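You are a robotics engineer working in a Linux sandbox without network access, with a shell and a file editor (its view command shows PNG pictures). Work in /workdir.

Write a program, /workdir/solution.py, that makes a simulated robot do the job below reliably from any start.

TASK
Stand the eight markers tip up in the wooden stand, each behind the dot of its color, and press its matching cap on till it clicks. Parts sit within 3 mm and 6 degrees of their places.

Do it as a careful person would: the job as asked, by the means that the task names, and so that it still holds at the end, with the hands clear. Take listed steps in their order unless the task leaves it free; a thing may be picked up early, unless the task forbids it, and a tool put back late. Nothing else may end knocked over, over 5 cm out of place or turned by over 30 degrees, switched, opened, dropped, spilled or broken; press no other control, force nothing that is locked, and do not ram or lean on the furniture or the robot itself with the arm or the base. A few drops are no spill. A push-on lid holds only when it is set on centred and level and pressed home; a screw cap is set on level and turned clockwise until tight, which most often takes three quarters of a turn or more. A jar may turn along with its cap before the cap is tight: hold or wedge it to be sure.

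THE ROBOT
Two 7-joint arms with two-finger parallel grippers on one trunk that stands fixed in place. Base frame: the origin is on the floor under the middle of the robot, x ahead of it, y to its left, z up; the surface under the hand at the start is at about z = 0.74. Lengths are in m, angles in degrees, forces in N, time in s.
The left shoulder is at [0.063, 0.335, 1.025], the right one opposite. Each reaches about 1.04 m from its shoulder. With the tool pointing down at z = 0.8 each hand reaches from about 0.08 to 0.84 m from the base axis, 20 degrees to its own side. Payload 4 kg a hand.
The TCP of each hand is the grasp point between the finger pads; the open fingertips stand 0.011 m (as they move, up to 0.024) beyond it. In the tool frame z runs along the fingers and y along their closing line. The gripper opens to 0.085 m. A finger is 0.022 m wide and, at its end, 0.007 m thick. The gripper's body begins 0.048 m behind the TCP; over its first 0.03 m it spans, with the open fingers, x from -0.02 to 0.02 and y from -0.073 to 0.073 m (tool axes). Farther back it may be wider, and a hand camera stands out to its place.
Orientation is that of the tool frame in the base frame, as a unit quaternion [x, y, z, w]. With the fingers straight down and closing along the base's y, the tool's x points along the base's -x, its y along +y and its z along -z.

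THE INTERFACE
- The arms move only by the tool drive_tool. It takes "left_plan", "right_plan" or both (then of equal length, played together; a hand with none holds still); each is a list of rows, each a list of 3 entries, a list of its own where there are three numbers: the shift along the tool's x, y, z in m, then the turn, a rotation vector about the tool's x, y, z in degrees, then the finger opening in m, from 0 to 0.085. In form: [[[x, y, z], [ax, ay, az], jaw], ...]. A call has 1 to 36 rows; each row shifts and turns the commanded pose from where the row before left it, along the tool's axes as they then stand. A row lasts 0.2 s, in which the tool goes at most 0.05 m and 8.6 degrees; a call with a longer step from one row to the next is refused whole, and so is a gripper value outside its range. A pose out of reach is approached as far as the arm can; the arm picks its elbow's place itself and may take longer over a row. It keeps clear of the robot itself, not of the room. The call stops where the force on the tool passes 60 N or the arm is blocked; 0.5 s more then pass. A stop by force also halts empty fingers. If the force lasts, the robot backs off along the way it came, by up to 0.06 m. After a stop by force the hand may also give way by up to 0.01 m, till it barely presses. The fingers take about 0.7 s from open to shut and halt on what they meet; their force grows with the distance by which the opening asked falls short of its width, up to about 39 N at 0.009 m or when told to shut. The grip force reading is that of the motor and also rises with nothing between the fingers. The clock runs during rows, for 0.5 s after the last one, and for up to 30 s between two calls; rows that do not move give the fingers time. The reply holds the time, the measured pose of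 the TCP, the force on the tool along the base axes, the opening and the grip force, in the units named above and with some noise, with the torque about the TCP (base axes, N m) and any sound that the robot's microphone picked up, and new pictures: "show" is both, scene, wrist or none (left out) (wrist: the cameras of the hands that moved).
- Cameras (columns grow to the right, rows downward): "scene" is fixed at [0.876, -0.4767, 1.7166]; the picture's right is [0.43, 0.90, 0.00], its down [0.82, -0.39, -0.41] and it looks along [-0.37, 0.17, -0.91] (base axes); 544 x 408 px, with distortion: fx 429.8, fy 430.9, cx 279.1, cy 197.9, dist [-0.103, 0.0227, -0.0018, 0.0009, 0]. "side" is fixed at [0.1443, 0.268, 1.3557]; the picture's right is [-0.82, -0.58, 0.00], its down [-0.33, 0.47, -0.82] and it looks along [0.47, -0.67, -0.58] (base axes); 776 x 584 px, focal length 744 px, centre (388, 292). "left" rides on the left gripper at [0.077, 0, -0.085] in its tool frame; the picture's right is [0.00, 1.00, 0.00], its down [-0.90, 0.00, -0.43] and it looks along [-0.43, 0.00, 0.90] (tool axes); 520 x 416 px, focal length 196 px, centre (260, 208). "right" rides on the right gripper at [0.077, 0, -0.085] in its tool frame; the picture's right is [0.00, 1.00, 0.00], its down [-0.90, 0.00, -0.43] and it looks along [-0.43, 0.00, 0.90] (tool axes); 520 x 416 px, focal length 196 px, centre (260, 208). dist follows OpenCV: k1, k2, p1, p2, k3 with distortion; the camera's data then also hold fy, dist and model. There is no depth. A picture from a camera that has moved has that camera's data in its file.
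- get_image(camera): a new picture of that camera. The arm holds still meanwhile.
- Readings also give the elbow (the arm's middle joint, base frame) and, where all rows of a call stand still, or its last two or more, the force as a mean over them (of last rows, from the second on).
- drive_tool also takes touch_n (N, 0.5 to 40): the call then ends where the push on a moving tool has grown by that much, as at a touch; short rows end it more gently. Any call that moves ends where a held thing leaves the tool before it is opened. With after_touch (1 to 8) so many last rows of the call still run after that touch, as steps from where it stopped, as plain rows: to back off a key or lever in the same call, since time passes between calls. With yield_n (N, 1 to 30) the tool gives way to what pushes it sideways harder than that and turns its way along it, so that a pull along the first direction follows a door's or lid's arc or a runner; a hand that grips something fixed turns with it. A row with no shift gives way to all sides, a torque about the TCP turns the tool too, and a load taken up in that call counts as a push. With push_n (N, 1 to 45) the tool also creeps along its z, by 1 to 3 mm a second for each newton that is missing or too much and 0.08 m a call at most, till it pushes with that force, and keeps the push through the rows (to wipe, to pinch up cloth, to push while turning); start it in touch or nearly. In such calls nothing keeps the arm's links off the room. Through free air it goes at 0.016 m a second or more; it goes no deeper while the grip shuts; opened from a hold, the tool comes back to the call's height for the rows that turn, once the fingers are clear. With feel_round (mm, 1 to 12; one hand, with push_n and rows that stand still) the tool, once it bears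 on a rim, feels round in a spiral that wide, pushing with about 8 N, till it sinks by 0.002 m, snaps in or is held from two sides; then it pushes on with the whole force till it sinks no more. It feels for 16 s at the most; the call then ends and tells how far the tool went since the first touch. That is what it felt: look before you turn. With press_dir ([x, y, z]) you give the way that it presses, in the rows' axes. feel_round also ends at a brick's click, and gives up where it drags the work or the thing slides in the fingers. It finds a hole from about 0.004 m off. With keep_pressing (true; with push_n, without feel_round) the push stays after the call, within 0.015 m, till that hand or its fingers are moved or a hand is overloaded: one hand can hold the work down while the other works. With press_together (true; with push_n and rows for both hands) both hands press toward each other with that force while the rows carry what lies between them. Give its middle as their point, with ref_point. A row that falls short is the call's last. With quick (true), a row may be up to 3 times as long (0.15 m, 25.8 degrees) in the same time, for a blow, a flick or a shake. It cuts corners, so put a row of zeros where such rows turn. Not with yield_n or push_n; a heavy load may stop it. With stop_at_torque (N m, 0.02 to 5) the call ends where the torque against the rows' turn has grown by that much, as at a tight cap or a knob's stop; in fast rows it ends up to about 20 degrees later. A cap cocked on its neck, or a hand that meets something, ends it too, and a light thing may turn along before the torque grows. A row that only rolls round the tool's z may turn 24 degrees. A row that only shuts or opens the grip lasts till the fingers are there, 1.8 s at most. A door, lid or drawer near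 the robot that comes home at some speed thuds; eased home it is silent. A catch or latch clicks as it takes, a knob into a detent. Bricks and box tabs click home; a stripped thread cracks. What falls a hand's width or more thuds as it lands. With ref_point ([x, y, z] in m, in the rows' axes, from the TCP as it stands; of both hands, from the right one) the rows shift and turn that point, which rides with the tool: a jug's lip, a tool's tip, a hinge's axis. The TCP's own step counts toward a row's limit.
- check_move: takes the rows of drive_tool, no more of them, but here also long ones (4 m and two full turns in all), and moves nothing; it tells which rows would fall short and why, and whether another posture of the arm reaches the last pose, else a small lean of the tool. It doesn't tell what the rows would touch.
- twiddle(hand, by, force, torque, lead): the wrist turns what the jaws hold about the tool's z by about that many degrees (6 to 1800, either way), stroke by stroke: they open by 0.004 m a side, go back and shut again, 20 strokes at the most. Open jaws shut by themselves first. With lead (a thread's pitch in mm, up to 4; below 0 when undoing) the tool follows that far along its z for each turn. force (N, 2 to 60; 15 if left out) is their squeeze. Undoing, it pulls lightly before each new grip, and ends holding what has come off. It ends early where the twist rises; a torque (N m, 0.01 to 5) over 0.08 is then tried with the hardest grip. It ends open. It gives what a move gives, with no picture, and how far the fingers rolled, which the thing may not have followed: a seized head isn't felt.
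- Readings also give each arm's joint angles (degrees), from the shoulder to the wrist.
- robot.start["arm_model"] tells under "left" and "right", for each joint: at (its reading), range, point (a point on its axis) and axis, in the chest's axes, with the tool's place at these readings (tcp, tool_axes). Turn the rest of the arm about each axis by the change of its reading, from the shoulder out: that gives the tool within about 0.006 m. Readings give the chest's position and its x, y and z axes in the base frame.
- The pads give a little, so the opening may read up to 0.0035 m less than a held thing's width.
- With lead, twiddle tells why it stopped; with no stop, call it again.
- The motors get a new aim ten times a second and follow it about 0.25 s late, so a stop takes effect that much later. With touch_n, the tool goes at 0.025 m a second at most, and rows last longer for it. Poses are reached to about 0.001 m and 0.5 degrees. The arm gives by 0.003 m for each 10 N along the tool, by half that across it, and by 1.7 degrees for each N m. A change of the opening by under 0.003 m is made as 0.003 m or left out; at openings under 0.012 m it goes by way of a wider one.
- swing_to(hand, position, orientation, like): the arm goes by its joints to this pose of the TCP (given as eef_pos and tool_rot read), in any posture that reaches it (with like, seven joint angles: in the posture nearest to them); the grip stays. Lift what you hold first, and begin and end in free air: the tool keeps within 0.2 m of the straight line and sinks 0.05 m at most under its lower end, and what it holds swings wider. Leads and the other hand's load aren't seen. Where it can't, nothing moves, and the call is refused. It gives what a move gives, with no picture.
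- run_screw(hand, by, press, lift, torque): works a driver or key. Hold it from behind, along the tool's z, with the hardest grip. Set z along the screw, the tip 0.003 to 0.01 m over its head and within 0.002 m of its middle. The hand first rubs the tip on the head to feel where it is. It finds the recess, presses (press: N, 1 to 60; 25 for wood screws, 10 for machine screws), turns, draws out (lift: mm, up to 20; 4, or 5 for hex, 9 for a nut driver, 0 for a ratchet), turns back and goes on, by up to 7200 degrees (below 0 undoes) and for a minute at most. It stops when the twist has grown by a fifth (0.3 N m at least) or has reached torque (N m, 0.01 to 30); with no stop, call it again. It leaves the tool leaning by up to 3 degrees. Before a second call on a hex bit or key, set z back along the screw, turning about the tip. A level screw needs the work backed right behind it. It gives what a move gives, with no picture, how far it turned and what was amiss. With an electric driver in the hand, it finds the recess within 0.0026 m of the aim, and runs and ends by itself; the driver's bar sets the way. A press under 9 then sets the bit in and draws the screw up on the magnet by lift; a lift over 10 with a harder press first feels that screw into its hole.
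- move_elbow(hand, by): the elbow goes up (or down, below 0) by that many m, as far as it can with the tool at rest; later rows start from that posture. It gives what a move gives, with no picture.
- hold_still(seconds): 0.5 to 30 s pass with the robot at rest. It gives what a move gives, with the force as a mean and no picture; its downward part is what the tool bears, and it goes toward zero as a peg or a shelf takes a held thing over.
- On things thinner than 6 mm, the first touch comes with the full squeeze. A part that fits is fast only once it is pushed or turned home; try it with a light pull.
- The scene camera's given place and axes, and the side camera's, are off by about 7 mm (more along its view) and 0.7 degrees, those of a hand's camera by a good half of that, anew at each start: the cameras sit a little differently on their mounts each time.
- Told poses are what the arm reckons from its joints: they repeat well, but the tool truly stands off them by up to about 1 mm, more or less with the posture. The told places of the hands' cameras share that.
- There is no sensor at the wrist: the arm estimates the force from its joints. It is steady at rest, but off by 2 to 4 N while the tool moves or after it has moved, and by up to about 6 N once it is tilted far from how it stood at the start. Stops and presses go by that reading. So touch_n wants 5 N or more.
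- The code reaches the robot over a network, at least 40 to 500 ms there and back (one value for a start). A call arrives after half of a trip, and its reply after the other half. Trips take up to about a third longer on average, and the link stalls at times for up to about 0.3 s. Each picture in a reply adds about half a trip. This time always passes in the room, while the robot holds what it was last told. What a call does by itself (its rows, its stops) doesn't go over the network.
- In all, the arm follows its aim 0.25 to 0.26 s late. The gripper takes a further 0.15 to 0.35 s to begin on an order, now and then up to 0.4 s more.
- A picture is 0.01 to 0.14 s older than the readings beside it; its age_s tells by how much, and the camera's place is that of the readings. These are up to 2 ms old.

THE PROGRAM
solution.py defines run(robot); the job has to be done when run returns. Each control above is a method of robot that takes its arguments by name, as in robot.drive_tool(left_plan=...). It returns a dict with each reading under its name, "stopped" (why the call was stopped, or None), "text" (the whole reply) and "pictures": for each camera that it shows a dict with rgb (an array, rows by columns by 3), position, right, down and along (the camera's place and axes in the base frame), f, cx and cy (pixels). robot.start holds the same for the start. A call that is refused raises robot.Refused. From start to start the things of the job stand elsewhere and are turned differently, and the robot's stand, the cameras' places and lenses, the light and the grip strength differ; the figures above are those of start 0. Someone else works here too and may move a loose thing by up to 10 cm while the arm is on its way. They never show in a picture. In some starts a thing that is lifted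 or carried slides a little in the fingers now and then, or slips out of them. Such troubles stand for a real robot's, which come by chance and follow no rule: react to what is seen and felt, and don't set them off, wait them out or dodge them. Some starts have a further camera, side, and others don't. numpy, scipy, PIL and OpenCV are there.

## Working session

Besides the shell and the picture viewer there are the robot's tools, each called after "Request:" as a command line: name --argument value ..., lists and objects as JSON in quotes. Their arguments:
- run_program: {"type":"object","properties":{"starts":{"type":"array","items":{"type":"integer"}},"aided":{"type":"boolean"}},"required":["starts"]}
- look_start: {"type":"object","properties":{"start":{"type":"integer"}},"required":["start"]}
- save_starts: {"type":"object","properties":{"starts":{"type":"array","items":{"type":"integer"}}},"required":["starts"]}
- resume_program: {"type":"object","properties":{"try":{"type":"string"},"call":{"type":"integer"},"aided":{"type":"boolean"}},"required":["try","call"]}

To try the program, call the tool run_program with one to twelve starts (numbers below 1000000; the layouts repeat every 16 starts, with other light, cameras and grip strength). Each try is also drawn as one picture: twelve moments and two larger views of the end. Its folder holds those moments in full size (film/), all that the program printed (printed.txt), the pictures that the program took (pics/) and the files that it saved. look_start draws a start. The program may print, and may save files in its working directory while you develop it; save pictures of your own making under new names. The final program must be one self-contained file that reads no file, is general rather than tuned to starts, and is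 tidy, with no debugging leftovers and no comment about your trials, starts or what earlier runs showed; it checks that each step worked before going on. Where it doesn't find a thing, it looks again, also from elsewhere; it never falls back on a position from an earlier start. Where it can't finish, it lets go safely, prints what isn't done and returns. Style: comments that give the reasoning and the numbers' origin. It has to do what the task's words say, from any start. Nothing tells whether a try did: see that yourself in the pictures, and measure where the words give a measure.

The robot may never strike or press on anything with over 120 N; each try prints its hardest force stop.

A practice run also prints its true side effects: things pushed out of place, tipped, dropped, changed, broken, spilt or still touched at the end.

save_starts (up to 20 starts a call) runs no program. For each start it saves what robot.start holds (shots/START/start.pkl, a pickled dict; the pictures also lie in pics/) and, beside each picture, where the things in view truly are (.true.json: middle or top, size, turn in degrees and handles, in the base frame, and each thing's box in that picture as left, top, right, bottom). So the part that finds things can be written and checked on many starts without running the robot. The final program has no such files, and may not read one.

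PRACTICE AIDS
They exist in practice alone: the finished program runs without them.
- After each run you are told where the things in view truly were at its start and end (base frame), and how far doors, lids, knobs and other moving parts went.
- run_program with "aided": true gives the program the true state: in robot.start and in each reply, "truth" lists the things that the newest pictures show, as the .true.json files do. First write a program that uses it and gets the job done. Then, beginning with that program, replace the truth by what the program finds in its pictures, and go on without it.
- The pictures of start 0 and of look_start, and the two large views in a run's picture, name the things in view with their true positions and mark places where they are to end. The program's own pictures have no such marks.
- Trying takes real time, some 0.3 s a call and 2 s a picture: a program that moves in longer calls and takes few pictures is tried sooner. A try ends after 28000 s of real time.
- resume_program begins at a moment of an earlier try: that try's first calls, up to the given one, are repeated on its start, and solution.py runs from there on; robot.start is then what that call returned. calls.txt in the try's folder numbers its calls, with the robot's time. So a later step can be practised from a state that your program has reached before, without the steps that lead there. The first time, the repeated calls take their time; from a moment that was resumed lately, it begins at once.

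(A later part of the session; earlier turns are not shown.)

```bash
cd /workdir && cat src/p4.py
```

```text
# ---------------------------------------------------------------- the job
CAMERA = np.array([0.077, 0, -0.085])   # its place in the tool frame
SURVEYS = (0.55, 0.40, 0.66)            # the x of the lines along which the table is looked over
SURVEY_Z = 1.0                          # and their height, which no other move needs to pass
HOVER = 55 * MM                         # over a grip: the part is in full view between the fingers
ENTRY = 27 * MM                         # how far a marker goes into its hole, and a cap over the tip
MOST_LEAN = {'marker': 60, 'cap': 36}   # of the hand, when it sets a part in its place


class Missing(Exception):
    """Something wasn't found, from any of the places to look from."""


class Job:
    def __init__(self, robot):
        self.robot, self.arm = robot, Arm(robot)
        self.scene = Scene(None)
        self.mount = np.zeros(6)
        self.held = None                # the part in the fingers, in the tool frame
        self.oriented = set()           # lying caps whose mouth end is known
        self.presses = collections.defaultdict(list)    # for each cap: did this press make it click?
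        self.setbacks = 0               # in the present step
        self.dice = np.random.default_rng(0)

    # -- getting about
    def overhead(self, pose):
        """The pose, raised so that hand and load pass over all that may stand on the table:
        caps (38 mm) or, later, capped markers (139 mm)."""
        floor = self.scene.table + (152 if self.scene.placed else 55) * MM
        return pose.moved(max(0, floor - lowest(pose, OPEN, self.held)) * UP)

    def route(self, goal):
        """Up, across as low as is safe, and down."""
        start, room = self.arm.pose, self.scene.room()
        stops = [start, goal]
        if abs(goal.yaw - start.yaw) > 30:      # turned while it leans, the hand would pass the flip
            stops[1:1] = [Pose(end.pos, end.yaw).at_height(SURVEY_Z).within_reach() for end in stops]
        across = [start] + through(stops, 25 * MM, 12)
        z = max(start.pos[2], goal.pos[2])
        if np.linalg.norm((goal.pos - start.pos)[:2]) > 0.08:   # things may have been moved meanwhile
            z = max(z, *(self.overhead(pose.at_height(z)).pos[2] for pose in across))
        if np.linalg.norm((goal.pos - start.pos)[:2]) > 5 * MM or abs(goal.angles - start.angles).max() > 5:
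            while z < 1.15 and any(room.clearance(p.at_height(z), OPEN, self.held) < 10 * MM for p in across):
                z += 15 * MM
        stops = [stop.at_height(z) for stop in stops]
        # A still row at each corner keeps the arm, which lags, from cutting it.
        return (start.toward(stops[0], 25 * MM) + stops[:1] + through(stops, 40 * MM)
                + stops[-1:] + stops[-1].toward(goal, 25 * MM))

    def go(self, goal):
        for _ in range(2):
            unhindered = self.arm.follow(self.route(goal))
            self.check_hold()
            if not unhindered:
                raise Setback(self.arm.reply['stopped'])
            if self.arm.is_at(goal):
                return
        raise Setback('the arm fell short')

    def unflip(self):
        """Swings a flipped wrist back. With the hand nearly in line with the forearm, this moves
        the empty fingers by no more than 0.12 m."""
        straight = Pose(np.array([0.5, SHOULDER[1], 0.98]), 90, 0, -30)
        self.go(straight)
        self.arm.swing(straight, [0, 10, 0, 120, 0, 20, -87])

    def check_hold(self):
        if self.held and not self.arm.holding:
            lost, self.held = self.held, None
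            self.arm.jaw = OPEN
            raise Setback(f'the {lost.colour} {lost.kind} slipped out')

    def rank(self, options, room, opening):
        """options: (cost, poses, choice). Returns the best few that are within reach and clear, with
        a charge for each millimetre of clearance they lack and for the risk of a flip.
        Setbacks shuffle the costs a bit."""
        options = [(cost + self.dice.random() * max(0, self.setbacks - 1), *rest) for cost, *rest in options]
        ranked = []
        for cost, poses, choice in sorted(options, key=lambda option: option[0]):
            if len(ranked) >= 4 and cost >= ranked[3][0]:
                break
            if all(pose.reachable() and self.overhead(pose).reachable() for pose in poses):
                gap = min(room.clearance(pose, opening) for pose in poses)
                if gap >= TIGHT:
                    cost += max(0, ROOMY - gap) / MM + np.interp(min(p.bend() for p in poses), [10, 25], [5, 0])
                    ranked.append((cost, poses, choice))
                    ranked.sort(key=lambda option: option[0])
        return ranked

    def choose(self, options, room, opening=OPEN):
        """The best choice whose first pose the arm says it can go to."""
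        for _, poses, choice in self.rank(options, room, opening):
            if self.arm.can_follow(self.route(poses[0])):
                return choice
        raise Setback('no room for the hand')

    def hovers(self, goal, low):
        """The heights over the goal to look from: from afar, first from above everything."""
        high = self.overhead(goal).pos[2] - goal.pos[2]
        far = np.linalg.norm((goal.pos - self.arm.pose.pos)[:2]) > 0.08
        return [high, low] if far and high > low + 20 * MM else [low]

    # -- looking
    def load(self):
        pose = self.arm.pose
        return [self.held.carried(pose.pos, pose.axes)] if self.held else []

    def picture(self):
        view = View(self.arm.snapshot(), self.mount)
        self.check_hold()
        if self.held:
            self.check_grip(view)
            view.load = self.load()
        return view

    def viewpoint(self, target, yaw, lean, off, distance):
        """A safe pose that has the target in view, so many degrees off the fingers' direction."""
        room = self.scene.room()
        ray = np.array([-np.sin(np.radians(off)), 0, np.cos(np.radians(off))])
        for extra in np.arange(0, 0.2, 0.01):
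            pose = Pose(target, yaw, lean).placing(CAMERA + (distance + extra) * ray, target)
            if room.clearance(pose, OPEN) > 15 * MM and lowest(pose, OPEN) > self.scene.table + 45 * MM:
                break
        return pose

    def picture_from(self, pose):
        self.go(pose)
        return self.picture()

    def look(self):
        """Takes a picture and, if it shows the stand well, makes sure that this is still there."""
        view, scene = self.picture(), self.scene
        points = outline(scene.stand, view.origin)[0]
        rays = view.origin - points
        well_seen = (unit(rays)[:, 2] > 0.35) & (np.linalg.norm(rays, axis=1) < 0.33)
        if np.mean(well_seen & view.shows(points, view.clear(scene.standing()))) > GLIMPSE:
            last, found, pose = scene.stand, scene.find_stand([view]), self.arm.pose
            if found:
                scene.stand = found
            else:
                self.survey_until(lambda: True)
            if np.linalg.norm(scene.stand.at(0, SLOTS) - last.at(0, SLOTS), axis=1).max() > 6 * MM:
                raise Setback('the stand has moved')
            if not found:
                self.go(pose)
        return view

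    def check_grip(self, view):
        """Measures how the part sits in the fingers. It can only slide and turn between the pads."""
        x, y, z = view.tool[1].T
        freedoms = shifts(3 * MM * x, 0.7 * MM * y, 3 * MM * z) + turns(4 * y)
        for reach, enough in (2, 0.45), (16, 0.3):      # mostly it is where it was
            seen = fit(self.held.carried(*view.tool), [view], self.scene.palette, freedoms, reach=reach)
            if seen.quality > enough:
                self.held = seen.seen_from(*view.tool)
                return

    def sweep(self, x):
        """Pictures of the table with the camera's wide side along x; they overlap by a marker's length."""
        ys = sorted(np.linspace(-0.70, 0.04, 5), reverse=self.arm.pose.pos[1] > SHOULDER[1])
        return [self.picture_from(Pose(np.array([x, y, SURVEY_Z]), 90).within_reach()) for y in ys]

    def wanted(self):
        keys = [(kind, colour) for kind in ('marker', 'cap') for colour in PAINTS]
        return [key for key in keys if key not in self.scene.placed
                and not (self.held and key == (self.held.kind, self.held.colour))]

    def survey_until(self, satisfied):
        """Looks the table over, if need be from several lines; after more setbacks, from another first."""
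        scene = self.scene
        for x in np.roll(SURVEYS, self.setbacks // 2):
            views = self.sweep(x)
            stand = scene.find_stand(views)
            if stand:
                scene.stand = stand
                scene.read_table(views, self.wanted())
                self.oriented.clear()
                if satisfied():
                    return
        raise Missing('it is nowhere to be seen' if stand else 'the stand is nowhere to be seen')

    def search(self, key):
        """A part that was lost may have fallen into its place, or anywhere on the table."""
        scene = self.scene
        self.inspect()
        if key not in scene.placed:
            self.survey_until(lambda: key in scene.loose)

    def confirm(self, key):
        """Sights a loose part afresh. If it isn't as it was, the plan has to be made anew."""
        scene = self.scene
        last, view = scene.loose[key], self.look()
        seen = scene.find(key, [view])
        if not seen or np.linalg.norm(seen.pos - last.pos) > 0.15:      # afar, one picture deceives
            del scene.loose[key]
            raise Setback('it is gone')
        if seen.kind == 'cap' and seen.lying:
            seen.axis = seen.axis * (1 if seen.axis @ last.axis >= 0 else -1)
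        elif seen.kind == 'cap':
            seen.axis = UP * (1 if scene.end_brightness(seen, view) > 0.7 else -1)
        scene.loose[key] = seen
        if np.linalg.norm(seen.pos - last.pos) > 8 * MM or angle_between(seen.axis, last.axis) > 12:
            if np.linalg.norm(seen.pos - last.pos) > 30 * MM or angle_between(seen.axis, last.axis) > 40:
                self.oriented.discard(key)
            raise Setback('it is not as it was')
        return seen

    def prepare(self):
        """Finds the stand, learns from it how the camera sits on the hand, and takes stock."""
        scene = self.scene
        self.arm.park_left()
        self.arm.jaw = OPEN
        for x in SURVEYS * 2:
            views = self.sweep(x)
            scene.palette = scene.palette or Palette([view.rgb for view in views])
            scene.stand = scene.find_stand(views)
            if not scene.stand:
                continue
            scene.find_sheets(views, margin=14)
            # The camera's error turns with the hand and the stand doesn't, which tells them apart.
            bearings = (180, -10, 0), (90, -25, 0), (90, 0, 0), (70, 35, 0), (0, 0, -0.06), (0, 0, 0.05)
            close = [self.picture_from(self.viewpoint(scene.stand.pos + dy * Y, yaw, lean, 15, 0.16))
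                     for yaw, lean, dy in bearings]
            mount, stand = np.zeros(6), scene.stand
            for reach in (16, 4):
                stand = scene.fit_stand(stand, close, reach=reach, mount=mount)
            if all(scene.fit_stand(stand, [view], reach=2).quality > 0.7 for view in close):
                self.mount, scene.stand, scene.table = mount, stand, stand.pos[2] - STAND_HEIGHT
                scene.read_dots(close)
                for view in views:
                    view.remount(mount)
                scene.read_table(views, self.wanted())
                return
        raise Missing('the stand is nowhere to be seen')

    # -- taking and putting down
    def grip_options(self, thing):
        may_turn = thing.kind == 'marker' or ('cap', thing.colour) in self.oriented
        options = []
        for grip in grips_for(thing, may_turn):
            pose = grip.pose(thing)
            poses = [pose, replace(pose.moved(0.08 * UP), lean=45)] if grip.lean == -45 else [pose]
            options.append((grip.cost + (abs(pose.yaw - self.arm.yaw) + abs(pose.yaw - 90)) / 200, poses, grip))
        return options

    def find_mouth(self, key):
        """Looks at both ends of a lying cap from 40 degrees; the darker one is the mouth."""
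        scene, ends = self.scene, []
        cap = scene.loose[key]
        yaw = heading_of(cap.axis) % 180
        for lean, off in ((20, 20), (-35, -5)):
            view = self.picture_from(self.viewpoint(cap.pos, yaw, lean, off, 0.2))
            seen = scene.find(key, [view])
            if not seen or np.linalg.norm(seen.pos - cap.pos) > 15 * MM or not seen.lying:
                del scene.loose[key]
                raise Setback('it is not as it was')
            ends.append(scene.end_brightness(seen, view))
        closed_end = level(yaw) * (1 if ends[1] > ends[0] else -1)
        scene.loose[key] = replace(seen, axis=seen.axis * np.sign(seen.axis @ closed_end))
        self.oriented.add(key)

    def take(self, key):
        scene, arm = self.scene, self.arm
        thing, room = scene.loose[key], scene.room(but=key)
        in_the_open = abs(thing.axis[1]) > 0.85 and room.distance(thing.pos[None]) > 0.06
        if thing.kind == 'cap' and in_the_open and key not in self.oriented:
            self.find_mouth(key)
            thing = scene.loose[key]
        grip = self.choose(self.grip_options(thing), room)
        for height in self.hovers(grip.pose(thing), HOVER):
            self.go(grip.pose(thing).moved(height * UP))
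            thing = self.confirm(key)
        goal = grip.pose(thing)
        for opening in OPEN, AJAR:      # narrower, the fingers may get past what they touched
            arm.jaw = opening
            arm.settle_at(goal.moved(30 * MM * UP))
            if arm.lower_to(goal) < 3 * MM:
                break
        else:
            arm.jaw = OPEN
            raise Setback('the hand touched something')
        arm.set_jaw(0)
        del scene.loose[key]
        self.presses.pop(key, None)
        if not arm.holding:
            arm.set_jaw(OPEN)
            raise Setback('the fingers shut on nothing')
        held = thing.seen_from(arm.pose.pos, arm.pose.axes)
        self.held = replace(held, pos=held.pos * [1, 0, 1], axis=unit(held.axis * [1, 0, 1]))   # the pads centre it
        arm.shift(30 * MM * UP)
        self.check_hold()

    def resting(self, spot, yaw, elevation):
        """The pose that sets the held part on the table, pointing this way."""
        held = self.held
        height = RADIUS[held.kind] if elevation % 180 == 0 else HALF_LENGTH[held.kind]
        pose = Pose(spot, yaw, lean_for(held, elevation)).placing(held.pos, np.r_[spot[:2], self.scene.table + height])
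        return pose.moved(max(0, self.scene.table + 1 * MM - lowest(pose, OPEN)) * UP)

    def put_down(self):
        """Sets the held part on bare table between the robot and the stand: a cap on its mouth if
        the hand can lean that far, anything else lying along y, where the hand has room to turn it."""
        scene, arm, held = self.scene, self.arm, self.held
        elevations = ([90] if held.kind == 'cap' else []) + [0, 180, -90, 90]
        elevation = next(e for e in elevations if abs(lean_for(held, e)) <= 55)
        parking = elevation == 90
        home = np.array([scene.stand.pos[0] - 0.17, -0.62 if parking else -0.40, scene.table])
        room, options = scene.room(), []
        for x, y in itertools.product(np.arange(0.30, 0.53, 0.02), np.arange(-0.74, -0.09, 0.02)):
            spot = np.array([x, y, scene.table])
            spine = spot + np.outer([-1, 0, 1], Y) * (0 if parking else 50 * MM)
            bare = min(scene.chart.read(scene.to_anything, spine).min(), room.distance(spine))
            if bare < 40 * MM:
                continue
            # A lying thing may roll a little, so it is given more room.
            cost = 20 * np.linalg.norm(spot - home) + 50 * max(0, (0.07 if parking else 0.11) - bare)
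            for yaw in (0, 45, 90, 135) if parking else (90 + elevation % 360 // 180 * 180,):
                poses = [self.resting(spot, yaw, elevation)]
                if not parking:         # and the poses that will turn it
                    poses += [Pose(spot, 90, lean).placing(corner_point(-45, 0), spot + 25 * MM * UP) for lean in (-45, 45)]
                options.append((cost + abs(yaw - arm.yaw) / 200, poses, (spot, yaw, elevation)))
        plan = self.choose(options, room)
        self.go(self.resting(*plan).moved(HOVER * UP))
        self.look()
        goal = self.resting(*plan)
        arm.settle_at(goal.moved(15 * MM * UP))
        gap = arm.lower_to(goal.moved(-1 * MM * UP))
        self.check_hold()
        if gap > 7 * MM:
            raise Setback('something is in the way')
        scene.loose[held.kind, held.colour], = self.load()
        self.release(OPEN)

    def release(self, opening):
        self.arm.set_jaw(opening)
        self.held = None
        self.arm.shift(HOVER * UP)
        self.arm.jaw = OPEN

    # -- setting parts in their places
    def seating(self, yaw):
        """The pose that has the held part upright in its place."""
        held = self.held
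        return Pose(held.pos, yaw, lean_for(held, 90)).placing(held.pos, self.scene.seat(held.kind, held.colour).pos)

    def lower_into_seat(self):
        scene, arm, held = self.scene, self.arm, self.held
        # At 60 degrees a leaning hand is over the holes that are still empty, and sees them well.
        options = [(abs(yaw - 60) / 60, [self.seating(yaw)], yaw) for yaw in range(-30, 346, 15)]
        yaw = self.choose(options, scene.room(but=('marker', held.colour)), AJAR)
        for height in self.hovers(self.seating(yaw), ENTRY + 10 * MM):
            self.go(self.seating(yaw).moved(height * UP))
            self.look()
        # The camera is least sure of distances, so a part that doesn't enter is tried nearer and farther.
        for forward, left in (0, 0), (1.5, 0), (-1.5, 0), (0, 1.5), (0, -1.5):
            goal = self.seating(yaw).moved((forward * level(yaw) + left * level(yaw + 90)) * MM)
            arm.settle_at(goal.moved((ENTRY + 5 * MM) * UP))
            gap = arm.lower_to(goal.moved(-1.5 * MM * UP), gently=8 * MM)
            self.check_hold()
            if gap < 7 * MM:
                return
            arm.shift((ENTRY + 8 * MM - gap) * UP)
            self.look()
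        self.put_down()                 # it may sit otherwise in the fingers than it seems to
        raise Setback('it does not go in')

    def press_with_fingertips(self, key):
        """For a cap that takes more force than the grip passes on: a push fit takes up to 45 N."""
        scene, arm = self.scene, self.arm

        def on_top():
            return Pose(UP, 90).placing(finger_length(0) * UP, scene.seat(*key).at(HALF_LENGTH['cap']))

        self.go(on_top().moved(HOVER * UP))
        self.look()
        arm.set_jaw(0)
        arm.settle_at(on_top().moved(15 * MM * UP))
        arm.clicked = False
        if arm.lower_to(on_top().moved(-2 * MM * UP)) < 10 * MM:
            arm.press(48)
        arm.shift(HOVER * UP)
        arm.jaw = OPEN
        self.presses[key].append(arm.clicked)
        if not arm.clicked:
            self.inspect()

    def set_in_place(self, key):
        scene, arm = self.scene, self.arm
        arm.clicked = False
        self.lower_into_seat()
        if key[0] == 'cap':
            arm.press(28)               # from about 30 N on, a cap slides between the pads
            self.presses[key].append(arm.clicked)
        self.release(AJAR)
        scene.placed.add(key)
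        if not scene.is_seated(key, [self.look()]):
            self.inspect()

    def inspect(self):
        """Looks at the stand from the front and believes only what it sees there."""
        scene = self.scene
        views = []
        for dy in (-0.07, 0.07):
            self.go(self.viewpoint(scene.stand.pos + dy * Y + 0.06 * UP, 0, 10, 22, 0.22))
            views.append(self.look())
        placed = set()
        for colour in PAINTS:
            capped = scene.is_seated(('cap', colour), views)
            if capped:
                placed.add(('cap', colour))
            if capped or scene.is_seated(('marker', colour), views):
                placed.add(('marker', colour))
        scene.placed = placed
        scene.loose = {key: thing for key, thing in scene.loose.items() if key not in placed}

    # -- the steps
    def boxed_in(self, cap):
        """Whether the markers, once they stand, will leave the hand too little room at this cap."""
        scene = self.scene
        room = scene.room(but=('cap', cap.colour), more=[scene.seat('marker', colour) for colour in PAINTS])
        ranked = self.rank([(grip.cost, [grip.pose(cap)], grip) for grip in grips_for(cap, False)], room, OPEN)
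        return not ranked or ranked[0][0] > 2.1

    def ready_cap(self, key):
        """One move toward having the cap on its mouth, where it can be taken later. True when so."""
        cap = self.scene.loose.get(key)
        if self.held:
            self.put_down()
        elif not cap:
            self.search(key)
        elif cap.axis[2] < 0.9 or self.boxed_in(cap):
            self.take(key)
        else:
            return True
        return False

    def place(self, key):
        """One move toward having the part in its place. True when no more is to be done."""
        if key in self.scene.placed:
            if key[0] == 'marker' or any(self.presses[key]) or len(self.presses[key]) >= 3:
                return True
            self.press_with_fingertips(key)
        elif self.held and abs(lean_for(self.held, 90)) <= MOST_LEAN[key[0]]:
            self.set_in_place(key)
        elif self.held:
            self.put_down()
        elif key in self.scene.loose:
            self.take(key)
        else:
            self.search(key)
        return False

    def recover(self):
        """Gets the hand out of whatever it met. If trouble repeats, the table is looked over."""
        arm = self.arm
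        arm.follow(arm.pose.toward(arm.pose.moved(max(0, self.scene.table + 0.06 - lowest(arm.pose, OPEN, self.held)) * UP), 10 * MM))
        if self.setbacks % 3 == 0:
            self.survey_until(lambda: True)

    def see_through(self, step, key):
        self.setbacks, troubled = 0, False
        for _ in range(24):
            try:
                if troubled:
                    troubled = False
                    self.recover()
                if self.arm.flipped and not self.held:
                    self.unflip()
                if step(key):
                    return
            except (Setback, self.robot.Refused) as setback:
                print(f'{key[1]} {key[0]}: {setback}')
                self.setbacks, troubled = self.setbacks + 1, True
                if self.setbacks > 8:
                    break
            except Missing as missing:
                print(f'{key[1]} {key[0]}: {missing}')
                break
        self.let_go()

    def let_go(self):
        """Frees the hand: properly if it can be, else by setting the part down on what is below."""
        for _ in range(3):
            try:
                if self.held:
                    self.put_down()
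                return
            except (Setback, Missing, self.robot.Refused):
                self.setbacks += 1
        if self.held:
            pose = self.arm.pose
            self.arm.lower_to(pose.moved((self.scene.table + 1 * MM - lowest(pose, OPEN, self.held)) * UP))
            self.release(OPEN)

    def withdraw(self):
        """Leaves the hand empty, high up and beside the work."""
        self.let_go()
        raised = self.arm.pose.at_height(max(self.arm.pose.pos[2], SURVEY_Z))
        self.arm.follow(through([self.arm.pose, raised, replace(raised, pos=np.array([0.35, -0.65, 1.05]))], 25 * MM))

    def undone(self):
        left = [f'the {colour} {kind} is not in its place' for kind, colour in self.wanted()]
        return left + [f'the {colour} cap was not heard to click' for kind, colour in self.scene.placed
                       if kind == 'cap' and not any(self.presses[kind, colour])]

    def work(self):
        scene = self.scene
        self.prepare()
        # Caps that lie, or stand too near the holes, are best seen to while the stand is empty.
        for colour in PAINTS:
            self.see_through(self.ready_cap, ('cap', colour))
        for _ in range(3):
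            # From left to right: the leaning hand needs the room over the empty holes on its right.
            colours = sorted(PAINTS, key=lambda colour: -scene.seat('marker', colour).pos[1])
            for colour in colours:
                self.see_through(self.place, ('marker', colour))
            for colour in colours:
                if ('marker', colour) in scene.placed:
                    self.see_through(self.place, ('cap', colour))
            self.see_through(lambda _: self.inspect() or True, ('stand', 'wooden'))
            if not self.undone():
                break


def run(robot):
    job = Job(robot)
    try:
        job.work()
    except (Setback, Missing, robot.Refused) as trouble:
        print(f'Giving up: {trouble}')
    job.withdraw()
    print('Not done: ' + '; '.join(job.undone()) if job.undone() else 'All eight markers stand, with their caps on.')
```

```bash
cd /workdir && cat src/dbg.py && cat exp/drop_tail.py && cat exp/drops.py && cat exp/g.py && cat exp/sub.py && ls runs | tail -30
```

```text
# ======================= development tail (never in the final file)
import pickle, time, traceback
np.set_printoptions(precision=4, suppress=True, linewidth=220)
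_T = open('trace.txt', 'w'); _LOG = []; _J = [None]; _N = [0, 0]
_MAX = 1100
class _Stop(Exception): pass
def _t(*a): print(*a, file=_T, flush=True)
def _f(x):
    if isinstance(x, Thing): return f'<{x.colour} {x.kind} {np.round(x.pos*1e3,1)} {np.round(x.axis,3)} q{x.quality:.2f}>'
    if isinstance(x, Pose): return f'P({np.round(x.pos*1e3,1)} {np.round(x.angles,1)})'
    if isinstance(x, Grip): return f'G({x.yaw:.0f},{x.lean},{x.along*1e3:.0f})'
    if isinstance(x, (list, tuple)): return '[' + ','.join(_f(y) for y in x[:4]) + ']'
    if isinstance(x, (View, Room, Chart)): return type(x).__name__ + str(getattr(x, 'n', ''))
    if isinstance(x, float): return f'{x:.4f}'
    return str(x)[:70]
class _Proxy:
    def __init__(s, r): s.r = r; s.start = r.start; s.Refused = r.Refused; s.truth = {t['name']: t for t in r.start.get('truth', [])}
    def __getattr__(s, name):
        def call(**kw):
            if _N[0] > _MAX: raise _Stop()
            r = getattr(s.r, name)(**kw); _N[0] += 1
            for t in r.get('truth', []) or []: s.truth[t['name']] = t
            e = {k: v for k, v in r.items() if k != 'pictures'}
            e['pictures'] = {c: {**p, 'rgb': cv2.imencode('.png', p['rgb'])[1]} for c, p in (r.get('pictures') or {}).items()}
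            _LOG.append((name, kw, e))
            heard = [l for l in r['text'].split('\n') if 'heard' in l]
            if name == 'check_move':
                if 'fall short' in r['text']: _t('      CHECK', r['text'][:200])
            elif r.get('stopped') or heard or kw.get('touch_n') or abs(np.array(r['right_contact_force'])).max() > 6:
                _t(f'      #{_N[0]} t{r["time_s"]}', r['right_eef_pos'], 'F', r['right_contact_force'], 'w', r['right_gripper_width'], (r.get('stopped') or '')[:90], *heard)
            return r
        return call
def _wrap(cls, name, after=None, args=True):
    fn = getattr(cls, name)
    def w(self, *a, **k):
        if after is None: _t(f'{name} #{_N[0]}', *[_f(x) for x in a]); return fn(self, *a, **k)
        r = fn(self, *a, **k); _t(f'   {name}', *([_f(x) for x in a] if args else []), '->', _f(r), after(self, r, *a)); return r
    setattr(cls, name, w)
def _err(thing):
    if not thing: return ''
    t = _J[0].robot.truth.get({'marker': f'{thing.colour} marker', 'cap': f'{thing.colour} marker cap', 'stand': 'marker stand'}[thing.kind])
    return '' if not t else f'err {np.round((thing.pos - t["centre"] - (thing.kind == "stand") * .016 * UP) * 1e3, 1)} tilt {t["tilt"]}'
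_vi = View.__init__
def _vinit(self, *a): _vi(self, *a); _N[1] += 1; self.n = _N[1]
View.__init__ = _vinit
for _n in 'take put_down set_in_place inspect press_with_fingertips find_mouth recover survey_until let_go unflip search'.split(): _wrap(Job, _n)
_wrap(Job, 'go', lambda j, r, g: f'J{np.round(j.arm.reply["right_joint angles"]).astype(int).tolist()} t{j.arm.reply["time_s"]}')
_wrap(Job, 'choose', lambda j, r, *a: '', False)
_wrap(Job, 'boxed_in', lambda *a: '')
_cg = Job.check_grip
def _check_grip(self, view):
    b = self.held; _cg(self, view); _t('   grip', _f(view), _f(b), '->', _f(self.held) if self.held is not b else 'KEPT', _err(self.load()[0]))
Job.check_grip = _check_grip
_wrap(Scene, 'find', lambda s, r, *a: _err(r) + ' ' + _f(a[1]) + _f(a[0]), False)
_wrap(Scene, 'find_stand', lambda s, r, *a: _err(r) + ' ' + _f(a[0]), False)
_wrap(Scene, 'is_seated', lambda *a: _f(_LAST[0]))
_wrap(Scene, 'end_brightness', lambda *a: '', False)
_wrap(Scene, 'read_table', lambda s, *a: f'{s.sheets} table {s.table} mount {_J[0].mount} {list(s.slots)}', False)
_wrap(Arm, 'lower_to', lambda *a: '')
_fit = fit; _LAST = [None]
def fit(*a, **k): _LAST[0] = _fit(*a, **k); return _LAST[0]
_ji = Job.__init__
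def _jinit(self, r): _ji(self, r); _J[0] = self
Job.__init__ = _jinit
_print = print
def print(*a, **k):
    _print(*a, **k)
    if 'file' not in k: _print('>>>', *a, file=_T, flush=True)
_run = run
def run(robot):
    t0 = time.time()
    try: _run(_Proxy(robot))
    except _Stop: print('CALL LIMIT')
    except Exception: print(traceback.format_exc()[-1500:])
    finally:
        pickle.dump(_LOG, open('log.pkl', 'wb')); print('calls', _N, 'real', round(time.time() - t0), 'cpu', round(time.process_time()))

# ======================= dev only: emulated drops over the cluttered part of the table
_MAX = 1700
_rng = np.random.default_rng(); _D = {'n': 0, 'armed': False}
_take0 = Job.take
def _take1(self, key):
    _take0(self, key); _D['armed'] = _rng.random() < 0.22 and _D['n'] < 7
Job.take = _take1
_follow0 = Arm.follow
def _follow1(self, path, **o):
    if _D['armed'] and self.jaw == 0 and self.holding and not o and len(path) > 6:
        idx = [i for i, p in enumerate(path[:33]) if p.pos[0] > 0.48 and p.pos[2] > 0.80]
        if len(idx) >= 3:
            i = int(_rng.choice(idx)); _D['armed'] = False; _D['n'] += 1
            rows = self.rows(path)[:i + 3]
            for r in rows[max(0, i - 1):]: r[2] = 0.028
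            self.drive(rows); self.yaw = path[len(rows) - 1].yaw
            self.set_jaw(0.028); self.set_jaw(0)
            _t('DROP', _f(_J[0].held), _f(path[i]))
            return True
    return _follow0(self, path, **o)
Arm.follow = _follow1
_rt0 = Scene.read_table
def _rt1(self, views, wanted):
    _rt0(self, views, wanted)
    for k, c in wanted:
        t = _J[0].robot.truth.get(f'{c} marker' + ' cap' * (k == 'cap'))
        if t and ((k, c) not in self.loose or np.linalg.norm(self.loose[k, c].pos - t['centre']) > 0.006):
            _t('   MISS', c, k, t['centre'], 'tilt', t['tilt'], _f(self.loose.get((k, c))))
Scene.read_table = _rt1
_pr = print
def print(*a, **k):
    if 'file' in k: return _print(*a, **k)
    _print('>>>', *a, file=_T, flush=True)
    if str(a[0]).startswith(('All', 'Not', 'Giv', 'CALL', 'calls', 'Trace')): _print(*a)
import glob,re,sys,collections
for run in sorted(glob.glob('runs/'+sys.argv[1])):
    L=open(run+'/trace.txt').read().split('\n'); print('==',run[5:]); seen=set(); cnt=collections.Counter(); 
    def flush():
        if cnt: print('      ',dict(cnt)); cnt.clear()
    for i,l in enumerate(L):
        if l.startswith('DROP'):
            flush()
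            m=re.match(r'DROP <(\w+ \w+).*P\(\[(.*?)\]',l); n=m.group(1)
            nxt=next((x for x in L[i:] if re.search(r'find -> .*\[%s,%s\]$'%tuple(n.split()[::-1]),x)),'')
            print(' DROP',n,re.sub(r'\.\d*','',' '.join(m.group(2).split())),'=>',re.sub(r'\s+',' ',re.sub(r'<\w+ \w+ |find -> |\[View(\d+).*',r'\1',nxt))[:100])
        m=re.match(r'\s+MISS (\w+ \w+) (\[.*?\] tilt \d+) (.*)',l)
        if m and m.group(1,2) not in seen and not (m.group(1),m.group(2)[:12]) in seen:
            seen.add((m.group(1),m.group(2)[:12])); print('    MISS',m.group(1),m.group(2),re.sub(r'\s+',' ',m.group(3))[:70])
        m=re.match(r'>>> (\w+ \w+): (.*)',l)
        if m and 'slipped' not in l and not l.startswith('>>> Not'): cnt[m.group(1)+': '+m.group(2)[:22]]+=1
    flush()
# harness for logs of the debug build: views numbered as in trace.txt
import pickle,sys,time,cv2,numpy as np,re
np.set_printoptions(linewidth=200,suppress=True,precision=3)
exec(open('/workdir/src/all.py').read())
def load(run):
    log=pickle.load(open(f'/workdir/runs/{run}/log.pkl','rb'))
    return log
def replies(log):
    out=[None]
    for name,kw,e in log:
        if kw.get('show')=='wrist' and 'right' in e['pictures']: out.append(e)
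    return out
def view(e,mount):
    p=dict(e['pictures']['right']); p['rgb']=cv2.imdecode(p['rgb'],cv2.IMREAD_COLOR)
    return View({**e,'pictures':{'right':p}},mount)
def setup(run):
    log=load(run); R=replies(log); txt=open(f'/workdir/runs/{run}/trace.txt').read()
    m=re.search(r"table (0\.\d+) mount \[([^\]]*)\] (\[.*\])",txt)
    mount=np.array(m.group(2).split(),float)
    sc=Scene(Palette([view(e,mount).rgb for e in R[1:6]])); sc.table=float(m.group(1))
    sc.slots=dict(zip(eval(m.group(3)),SLOTS))
    return log,R,mount,sc
def T(s):
    m=re.match(r'<(\w+) (\w+) \[([^\]]*)\] \[([^\]]*)\]',s)
    return Thing(m.group(2),m.group(1),np.array(m.group(3).split(),float)/1e3,unit(np.array(m.group(4).split(),float)))
def draw(view,things,pal,scale=1,covers=()):
    im=np.clip(view.rgb*pal.gain,0,255); mask=view.clear(covers)
    im=im*(0.6+0.4*mask[...,None])
    im=cv2.resize(im.astype(np.uint8),None,fx=scale,fy=scale,interpolation=cv2.INTER_CUBIC)
    for t in things:
        P,n,off,su=find_edges(t,view,mask,pal,2)
        for p,o,s in zip(view.project(P),off,su):
            cv2.circle(im,np.rint((p+.5)*scale-.5).astype(int).tolist(),1 if scale>1 else 0,(0,255,255) if abs(o)<1 and s>.5 else (255,0,255),-1)
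    return im
def save(ims,c,name='a'):
    ims=list(ims)
    while len(ims)%c: ims.append(ims[0]*0)
    cv2.imwrite(f'/workdir/v/{name}.png',np.vstack([np.hstack(ims[i:i+c]) for i in range(0,len(ims),c)])[...,::-1])
def sub(f, old, new):
    p = f'/workdir/src/{f}.py'; s = open(p).read()
    assert s.count(old) == 1, (f, s.count(old), old[:60])
    open(p, 'w').write(s.replace(old, new))
011_start5
011_start6
011_start7
011_start8
012_start16
012_start20
012_start21
012_start25
012_start26
012_start27
012_start28
012_start29
012_start30
012_start31
013_start32
013_start33
013_start34
013_start35
013_start38
013_start39
013_start40
013_start45
014_start100
014_start101
014_start102
014_start103
014_start104
014_start105
014_start106
014_start107
```

```bash
cd /workdir && cat exp/kin.py && grep -n "J\[" runs/014_start104/trace.txt | awk -F'J\\[' '{split($2,a,","); if (a[2]<8) print}' | cut -c1-170 | head -30; python3 exp/drops.py '014_*' | cut -c1-220
```

```text
exec(open('/workdir/exp/g.py').read())
S=pickle.load(open('/workdir/shots/0/start.pkl','rb')); M=S['arm_model']['right']; CH=np.array(S['chest position'])
def fk(q):
    R=np.eye(3); t=np.zeros(3); pts=[];axs=[]
    for a0,a,p,ax in zip(M['at'],q,np.array(M['point']),np.array(M['axis'])):
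        pts.append(R@p+t+CH); axs.append(R@ax)
        r=Rotation.from_rotvec(unit(ax)*np.radians(a-a0)).as_matrix()
        t=t+R@(p-r@p); R=R@r
    return R@np.array(M['tcp'])+t+CH, R@np.array(M['tool_axes']).T, np.array(pts), np.array(axs)
def ik(pose,q,n=200):
    q=np.array(q,float)
    for _ in range(n):
        p,R,P,A=fk(q)
        e=np.r_[pose.pos-p,0.3*Rotation.from_matrix(pose.axes@R.T).as_rotvec()]
        if np.linalg.norm(e)<1e-5: break
        J=np.vstack([np.cross(A,p-P).T,0.3*A.T])
        d=np.degrees(J.T@np.linalg.solve(J@J.T+1e-4*np.eye(6),e)); q+=d*min(1,5/abs(d).max())
    return q
def dev(q0,q1):
    P=np.array([fk(q0+s*(q1-q0))[0] for s in np.linspace(0,1,21)])
    a,b=P[0],P[-1]; s=np.clip((P-a)@(b-a)/max((b-a)@(b-a),1e-9),0,1)
    return np.linalg.norm(P-a-np.outer(s,b-a),axis=1).max(), min(a[2],b[2])-P[:,2].min(), P[:,0].max()
if __name__=='__main__':
    q=np.array([23,27,-8,98,-139,-84,43.]); print(fk(q)[:2])
    like=[0,15,0,100,0,60,-65]
    print(dev(q,ik(Pose(np.array([.45,-.335,1.0]),90),like)))
    for x,z in ((.45,.95),(.5,.95),(.55,.95),(.55,1.0),(.6,1.0)):
      for lean in (0,15,25,35):
        pose=Pose(np.array([x,-.335,z]),0,lean)
        a=ik(pose,[-23,26,-17,110,-169,-45,-1]); b=ik(pose,[0,15,0,100,0,40,-155])
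        print(x,z,lean,a.round(),b.round(),np.round(dev(a,b),3))
1010:   go P([ 300.  -391.3  821.4] [90.  45.1  0. ]) -> None J[91, -59, 124, 123, 15, 50, -66] t1895.0
1016:   go P([ 300.6 -407.1  849.2] [90. 20.  0.]) -> None J[96, -34, 120, 132, 17, 41, -77] t1907.3
1023:   go P([ 300.6 -407.1  849.2] [90. 20.  0.]) -> None J[89, -64, 87, 132, 51, 63, -122] t1920.0
1033:   go P([ 300.6 -407.1  849.2] [90. 20.  0.]) -> None J[95, -85, 69, 132, 59, 87, -140] t1939.3
1049:   go P([ 312.8 -552.8  828. ] [135.   45.3   0. ]) -> None J[115, -59, 144, 84, 21, 91, -23] t1976.5
1055:   go P([ 301.2 -542.   838.1] [120.  10.   0.]) -> None J[105, -32, 142, 119, 22, 47, -36] t1992.2
1063:   go P([ 440.  -480.7  943.2] [90.  10.1  0. ]) -> None J[122, -27, 141, 100, 8, 63, -72] t2008.6
1066:   go P([ 440.3 -480.3  920.2] [90.   9.7  0. ]) -> None J[122, -29, 142, 102, 10, 59, -73] t2012.1
1078:   go P([ 608.4 -483.5  915.7] [90.  0.  0.]) -> None J[145, -45, 145, 71, 25, 71, -90] t2034.0
1082:   go P([ 608.8 -484.3  838.1] [90.  0.  0.]) -> None J[145, -50, 146, 77, 29, 62, -92] t2038.1
1096:   go P([ 431.4 -459.2  948.3] [ 0. 10.  0.]) -> None J[129, -13, 150, 114, 4, 45, -160] t2063.2
1098:   go P([ 431.  -319.6  948.3] [ 0. 10.  0.]) -> None J[172, -8, 175, 119, -1, 43, -176] t2067.8
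1116:   go P([ 430.8 -459.1  948.1] [ 0. 10.  0.]) -> None J[116, -16, 132, 115, 12, 45, -168] t2084.0
1118:   go P([ 430.9 -319.3  948.3] [ 0. 10.  0.]) -> None J[172, -8, 175, 118, 0, 43, -176] t2088.8
1212:   go P([ 358.7 -127.4  849.3] [89.8 20.   0. ]) -> None J[147, -42, 110, 130, 46, 30, -156] t2184.3
1219:   go P([ 358.7 -127.4  849.3] [89.8 20.   0. ]) -> None J[148, -42, 110, 130, 46, 30, -158] t2194.4
1226:   go P([ 358.7 -127.4  849.3] [89.8 20.   0. ]) -> None J[147, -42, 110, 130, 47, 30, -158] t2204.6
1236:   go P([ 358.7 -127.4  849.3] [89.8 20.   0. ]) -> None J[148, -42, 111, 130, 46, 30, -158] t2221.4
1243:   go P([ 358.7 -127.4  849.3] [89.8 20.   0. ]) -> None J[147, -42, 110, 130, 46, 30, -158] t2231.5
1253:   go P([ 358.7 -127.4  849.3] [89.8 20.   0. ]) -> None J[146, -44, 108, 130, 51, 32, -162] t2247.6
1260:   go P([ 358.7 -127.4  849.3] [89.8 20.   0. ]) -> None J[147, -42, 110, 130, 45, 30, -157] t2257.5
1267:   go P([ 431.  -459.3  948.3] [ 0. 10.  0.]) -> None J[117, -16, 134, 114, 12, 46, -169] t2268.6
1269:   go P([ 431.1 -319.5  948.3] [ 0. 10.  0.]) -> None J[172, -8, 175, 118, -1, 43, -175] t2273.2
1287:   go P([ 430.9 -459.2  948.3] [ 0. 10.  0.]) -> None J[132, -13, 154, 114, 2, 45, -158] t2283.3
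1289:   go P([ 430.9 -319.3  948.3] [ 0. 10.  0.]) -> None J[171, -8, 174, 118, -1, 43, -175] t2289.7
1307:   go P([ 430.6 -459.5  948.2] [ 0. 10.  0.]) -> None J[132, -13, 154, 114, 2, 46, -158] t2299.7
1309:   go P([ 431.1 -319.4  948.2] [ 0. 10.  0.]) -> None J[171, -8, 174, 118, 0, 43, -176] t2306.1
1403:   go P([ 358.7 -127.4  849.3] [89.8 20.   0. ]) -> None J[147, -42, 110, 130, 45, 30, -156] t2401.6
1410:   go P([ 358.7 -127.4  849.3] [89.8 20.   0. ]) -> None J[147, -42, 110, 130, 46, 31, -157] t2411.8
1417:   go P([ 358.7 -127.4  849.3] [89.8 20.   0. ]) -> None J[147, -42, 110, 130, 45, 30, -157] t2421.7
== 014_start100
       {'orange cap: it is gone': 1}
 DROP green cap 483 -455 829 =>  [ 427.5 -444.5 748.7] [ 0.923 -0.384 0. ] q0.97> err [ 0.5 0.5 -0.3] tilt 90 33
 DROP orange marker 591 -611 830 =>  [ 593. -614.2 764.2] [ 0.993 0.109 -0.053] q0.84> err [ 0. -0.2 1.2] tilt 96 53
 DROP orange marker 589 -615 924 =>  [ 929.3 -618.6 747.7] [-0.032 -0.999 0. ] q0.85> err [ 2.3 -0.6 -0.3] tilt 90 62
       {'orange marker: no room for the hand': 7}
 DROP blue marker 514 -401 966 => 
 DROP purple marker 591 -61 874 =>  [583.3 -61.7 759.8] [ 1. -0.007 0.011] q0.88> err [ 1.3 0.3 -0.2] tilt 90 101
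 DROP brown marker 524 -631 918 =>  [ 500.9 -641.2 753.5] [0.991 0.119 0.065] q0.86> err [ 0.9 -0.2 -0.5] tilt 84 117
 DROP brown marker 496 -641 897 =>  [ 500.2 -639. 753.6] [0.987 0.12 0.106] q0.78> err [ 0.2 0. -0.4] tilt 84 125
       {'orange marker: no room for the hand': 18}
== 014_start101
       {'purple cap: it is not as it was': 1}
 DROP red marker 527 -316 821 =>  [ 534.7 -295.6 748.1] [0.547 0.837 0. ] q0.78> err [-0.3 -0.6 0.1] tilt 90 22
 DROP blue marker 504 -423 969 =>  [ 516.9 -384. 748.1] [0.111 0.994 0. ] q0.75> err [-0.1 -1. 0.1] tilt 90 59
 DROP brown marker 658 -649 930 =>  [ 834.3 -733. 754. ] [-0.527 0.849 0.032] q0.92> err [-4.7 -1. 6. ] tilt 90 80
    MISS brown marker [0.839, -0.732, 0.748] tilt 90 <brown marker [ 834.3 -733. 754. ] [-0.527 0.849 0.032] q0.92>
       {'brown marker: no room for the hand': 8}
 DROP black marker 610 -519 967 =>  [ 431.1 -452.1 748.1] [-0.792 -0.61 0. ] q0.85> err [ 0.1 -0.1 0.1] tilt 90 101
 DROP yellow cap 741 -433 878 =>  [ 766.8 -445.1 749.1] [-0.913 0.408 0. ] q0.89> err [-1.2 -0.1 0.1] tilt 90 135
 DROP yellow cap 637 -415 923 =>  [ 734.6 -431.5 749.1] [ 0.925 -0.381 0. ] q0.81> err [0.6 0.5 0.1] tilt 90 144
 DROP yellow cap 563 -408 917 =>  [ 438.7 -519.4 749.1] [0.257 0.966 0. ] q0.88> err [-1.3 -0.4 0.1] tilt 90 151
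       {'brown marker: no room for the hand': 18}
== 014_start102
 DROP orange marker 550 -294 970 =>  [ 239.3 -156.2 748. ] [-0.037 0.999 0. ] q0.79> err [-2.7 0.8 -0. ] tilt 90 36
       {'orange marker: no room for the hand': 8}
 DROP yellow marker 579 -303 969 =>  [ 291.2 -222.1 748. ] [-0.396 -0.918 0. ] q0.85> err [-1.8 0.9 -0. ] tilt 90 57
 DROP blue marker 589 -657 918 =>  [ 568.5 -658.4 759.8] [ 1. 0.022 -0.018] q0.91> err [-1.5 0.6 0.8] tilt 92 80
 DROP brown marker 575 -445 969 =>  [ 675.7 -372.3 748. ] [0.305 0.952 0. ] q0.84> err [-1.3 -0.3 -0. ] tilt 90 104
 DROP brown marker 635 -390 920 =>  [ 629.9 -371.2 748. ] [0.248 0.969 0. ] q0.73> err [-1.1 -0.2 -0. ] tilt 90 113
       {'brown marker: no room for the hand': 7}
 DROP yellow cap 687 -364 944 =>  [ 630.7 -305.1 749. ] [-0.507 0.862 0. ] q0.81> err [-1.3 0.9 -0. ] tilt 90 144
       {'yellow cap: no room for the hand': 26, 'black cap: no room for the hand': 3, 'orange marker: no room for the hand': 18, 'brown cap: no room for the hand': 18}
== 014_start103
 DROP orange marker 488 -268 966 => 
 DROP blue marker 590 -657 828 =>  [ 593.2 -658.7 759.4] [ 1. 0.001 -0.003] q0.89> err [ 0.2 0.3 -0.6] tilt 90 64
 DROP black marker 532 -540 917 =>  [ 507.9 -499.4 747.5] [0.938 0.346 0. ] q0.84> err [-0.1 -0.4 -0.5] tilt 90 93
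       {'black marker: no room for the hand': 8}
 DROP blue cap 721 -165 900 =>  [ 748.5 -167.5 758.5] [0. 0. 1.] q0.88> err [-0.5 0.5 -0.5] tilt 0 132
       {'black marker: no room for the hand': 18}
== 014_start104
 DROP purple cap 688 -467 820 =>  [ 677.2 -418.7 749.1] [ 0.285 -0.958 0. ] q0.94> err [1.2 1.3 0.1] tilt 90 36
 DROP purple marker 590 -60 852 =>  [592.6 -61.1 760.3] [1. 0.002 0.002] q0.83> err [-0.4 0.9 0.3] tilt 90 64
 DROP yellow marker 589 -13 874 =>  [580.1 -13.9 759.7] [ 1. -0.004 -0.005] q0.86> err [-0.9 0.1 -0.3] tilt 90 94
 DROP blue cap 564 -299 944 =>  None 138
    MISS blue cap [0.592, -0.13, 0.755] tilt 90 None
    MISS orange cap [0.3, -0.621, 0.759] tilt 180 <orange cap [ 452.8 -484.1 769.1] [0.93 0.366 0. ] q0.82>
       {'blue cap: no room for the hand': 8}
 DROP green cap 683 -541 878 =>  [ 702.9 -545.3 749.1] [-0.933 0.36 0. ] q0.87> err [0.9 0.7 0.1] tilt 90 162
 DROP green cap 700 -544 923 =>  [ 661.9 -520.2 749.1] [-0.814 0.581 0. ] q0.94> err [-0.1 0.8 0.1] tilt 90 171
       {'green cap: the arm fell short': 7, 'orange cap: it is not as it was': 1, 'orange cap: the arm fell short': 3}
 DROP red cap 540 -497 944 => 
       {'red cap: the arm fell short': 26, 'wooden stand: the arm fell short': 18, 'blue cap: no room for the hand': 14, 'blue cap: the arm fell short': 4, 'green cap: the arm fell short': 18}
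== 014_start105
 DROP black cap 674 -414 820 =>  [ 700.1 -418.9 749.3] [-0.695 0.719 0. ] q0.97> 15
 DROP yellow marker 521 -268 918 =>  None 43
    MISS yellow marker [0.214, 0.465, 0.008] tilt 90 None
       {'yellow marker: it is nowhere to be se': 1}
 DROP purple marker 560 -476 970 =>  [ 661.2 -374.1 748.3] [0.743 0.669 0. ] q0.90> err [-0.8 -0.1 0.3] tilt 90 78
 DROP black marker 521 -521 918 =>  [ 472.4 -470.4 748.3] [-0.509 0.861 0. ] q0.93> err [-0.6 -0.4 0.3] tilt 90 101
 DROP red cap 657 -398 943 =>  [ 660.2 -376.6 749.3] [0.112 0.994 0. ] q0.84> err [-0.8 -0.6 0.3] tilt 90 115
 DROP blue cap 657 -320 943 =>  [ 740.2 -563.8 749.3] [ 0.999 -0.033 0. ] q0.93> err [0.2 0.2 0.3] tilt 90 146
 DROP blue cap 566 -468 923 =>  [ 643.6 -455.9 749.3] [-0.357 0.934 0. ] q0.87> err [-0.4 -0.9 0.3] tilt 90 155
       {'yellow marker: it is nowhere to be se': 2}
== 014_start106
 DROP yellow cap 546 -425 819 =>  [ 575.6 -418.9 759. ] [0. 0. 1.] q0.71> err [-1.4 0.1 0. ] tilt 0 15
       {'yellow cap: no room for the hand': 2}
 DROP red marker 494 -269 872 =>  [ 595.9 -215.2 748. ] [-0.874 0.486 0. ] q0.80> err [-0.1 -0.2 0. ] tilt 90 38
 DROP red marker 598 -217 820 =>  [ 595.7 -215.7 748. ] [-0.88 0.475 0. ] q0.81> err [-0.3 -0.7 0. ] tilt 90 46
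 DROP red marker 499 -268 872 =>  [ 628.8 -269.7 748. ] [0.645 0.764 0. ] q0.81> err [-1.2 -0.7 0. ] tilt 90 61
 DROP red marker 499 -269 870 => 
 DROP orange marker 483 -319 970 =>  [ 682.8 -281.2 748. ] [0.399 0.917 0. ] q0.78> err [-1.2 -0.2 0. ] tilt 90 77
       {'orange marker: no room for the hand': 8}
 DROP purple marker 589 -62 895 =>  [586.9 -87. 761.2] [1. 0.025 0.005] q0.82> err [-1.1 0. 1.2] tilt 90 117
       {'orange marker: no room for the hand': 18}
== 014_start107
 DROP yellow cap 609 -386 823 =>  [ 616.3 -368.8 759.2] [0. 0. 1.] q0.67> err [1.3 1.2 0.2] tilt 180 21
       {'blue cap: it is not as it was': 1}
 DROP blue cap 681 -208 820 =>  [ 710.2 -188.5 749.2] [ 0.459 -0.889 0. ] q0.94> err [0.2 0.5 0.2] tilt 90 30
 DROP brown marker 590 -705 874 =>  [ 584.4 -705.2 760.3] [1. 0.006 0.002] q0.90> err [-0.6 -0.2 0.3] tilt 90 92
 DROP orange cap 509 -355 944 =>  None 119
    MISS orange cap [0.509, -0.354, 0.791] tilt 0 None
       {'orange cap: no room for the hand': 8, 'yellow cap: it is not as it was': 1}
 DROP yellow cap 619 -355 845 =>  [ 593.2 -363.1 759.2] [0. 0. 1.] q0.64> err [-0.8 0.9 0.2] tilt 180 148
       {'yellow cap: it is gone': 4, 'yellow cap: it is not as it was': 3}
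 DROP black cap 508 -502 943 => 
    MISS yellow cap [0.594, -0.364, 0.759] tilt 180 <yellow cap [ 520.7 -333.1 769.2] [-0.376 0.927 0. ] q0.64>
       {'orange cap: no room for the hand': 18, 'yellow cap: no room for the hand': 5, 'yellow cap: it is not as it was': 3, 'yellow cap: it is gone': 9, 'yellow cap: the arm fell short': 1}
```

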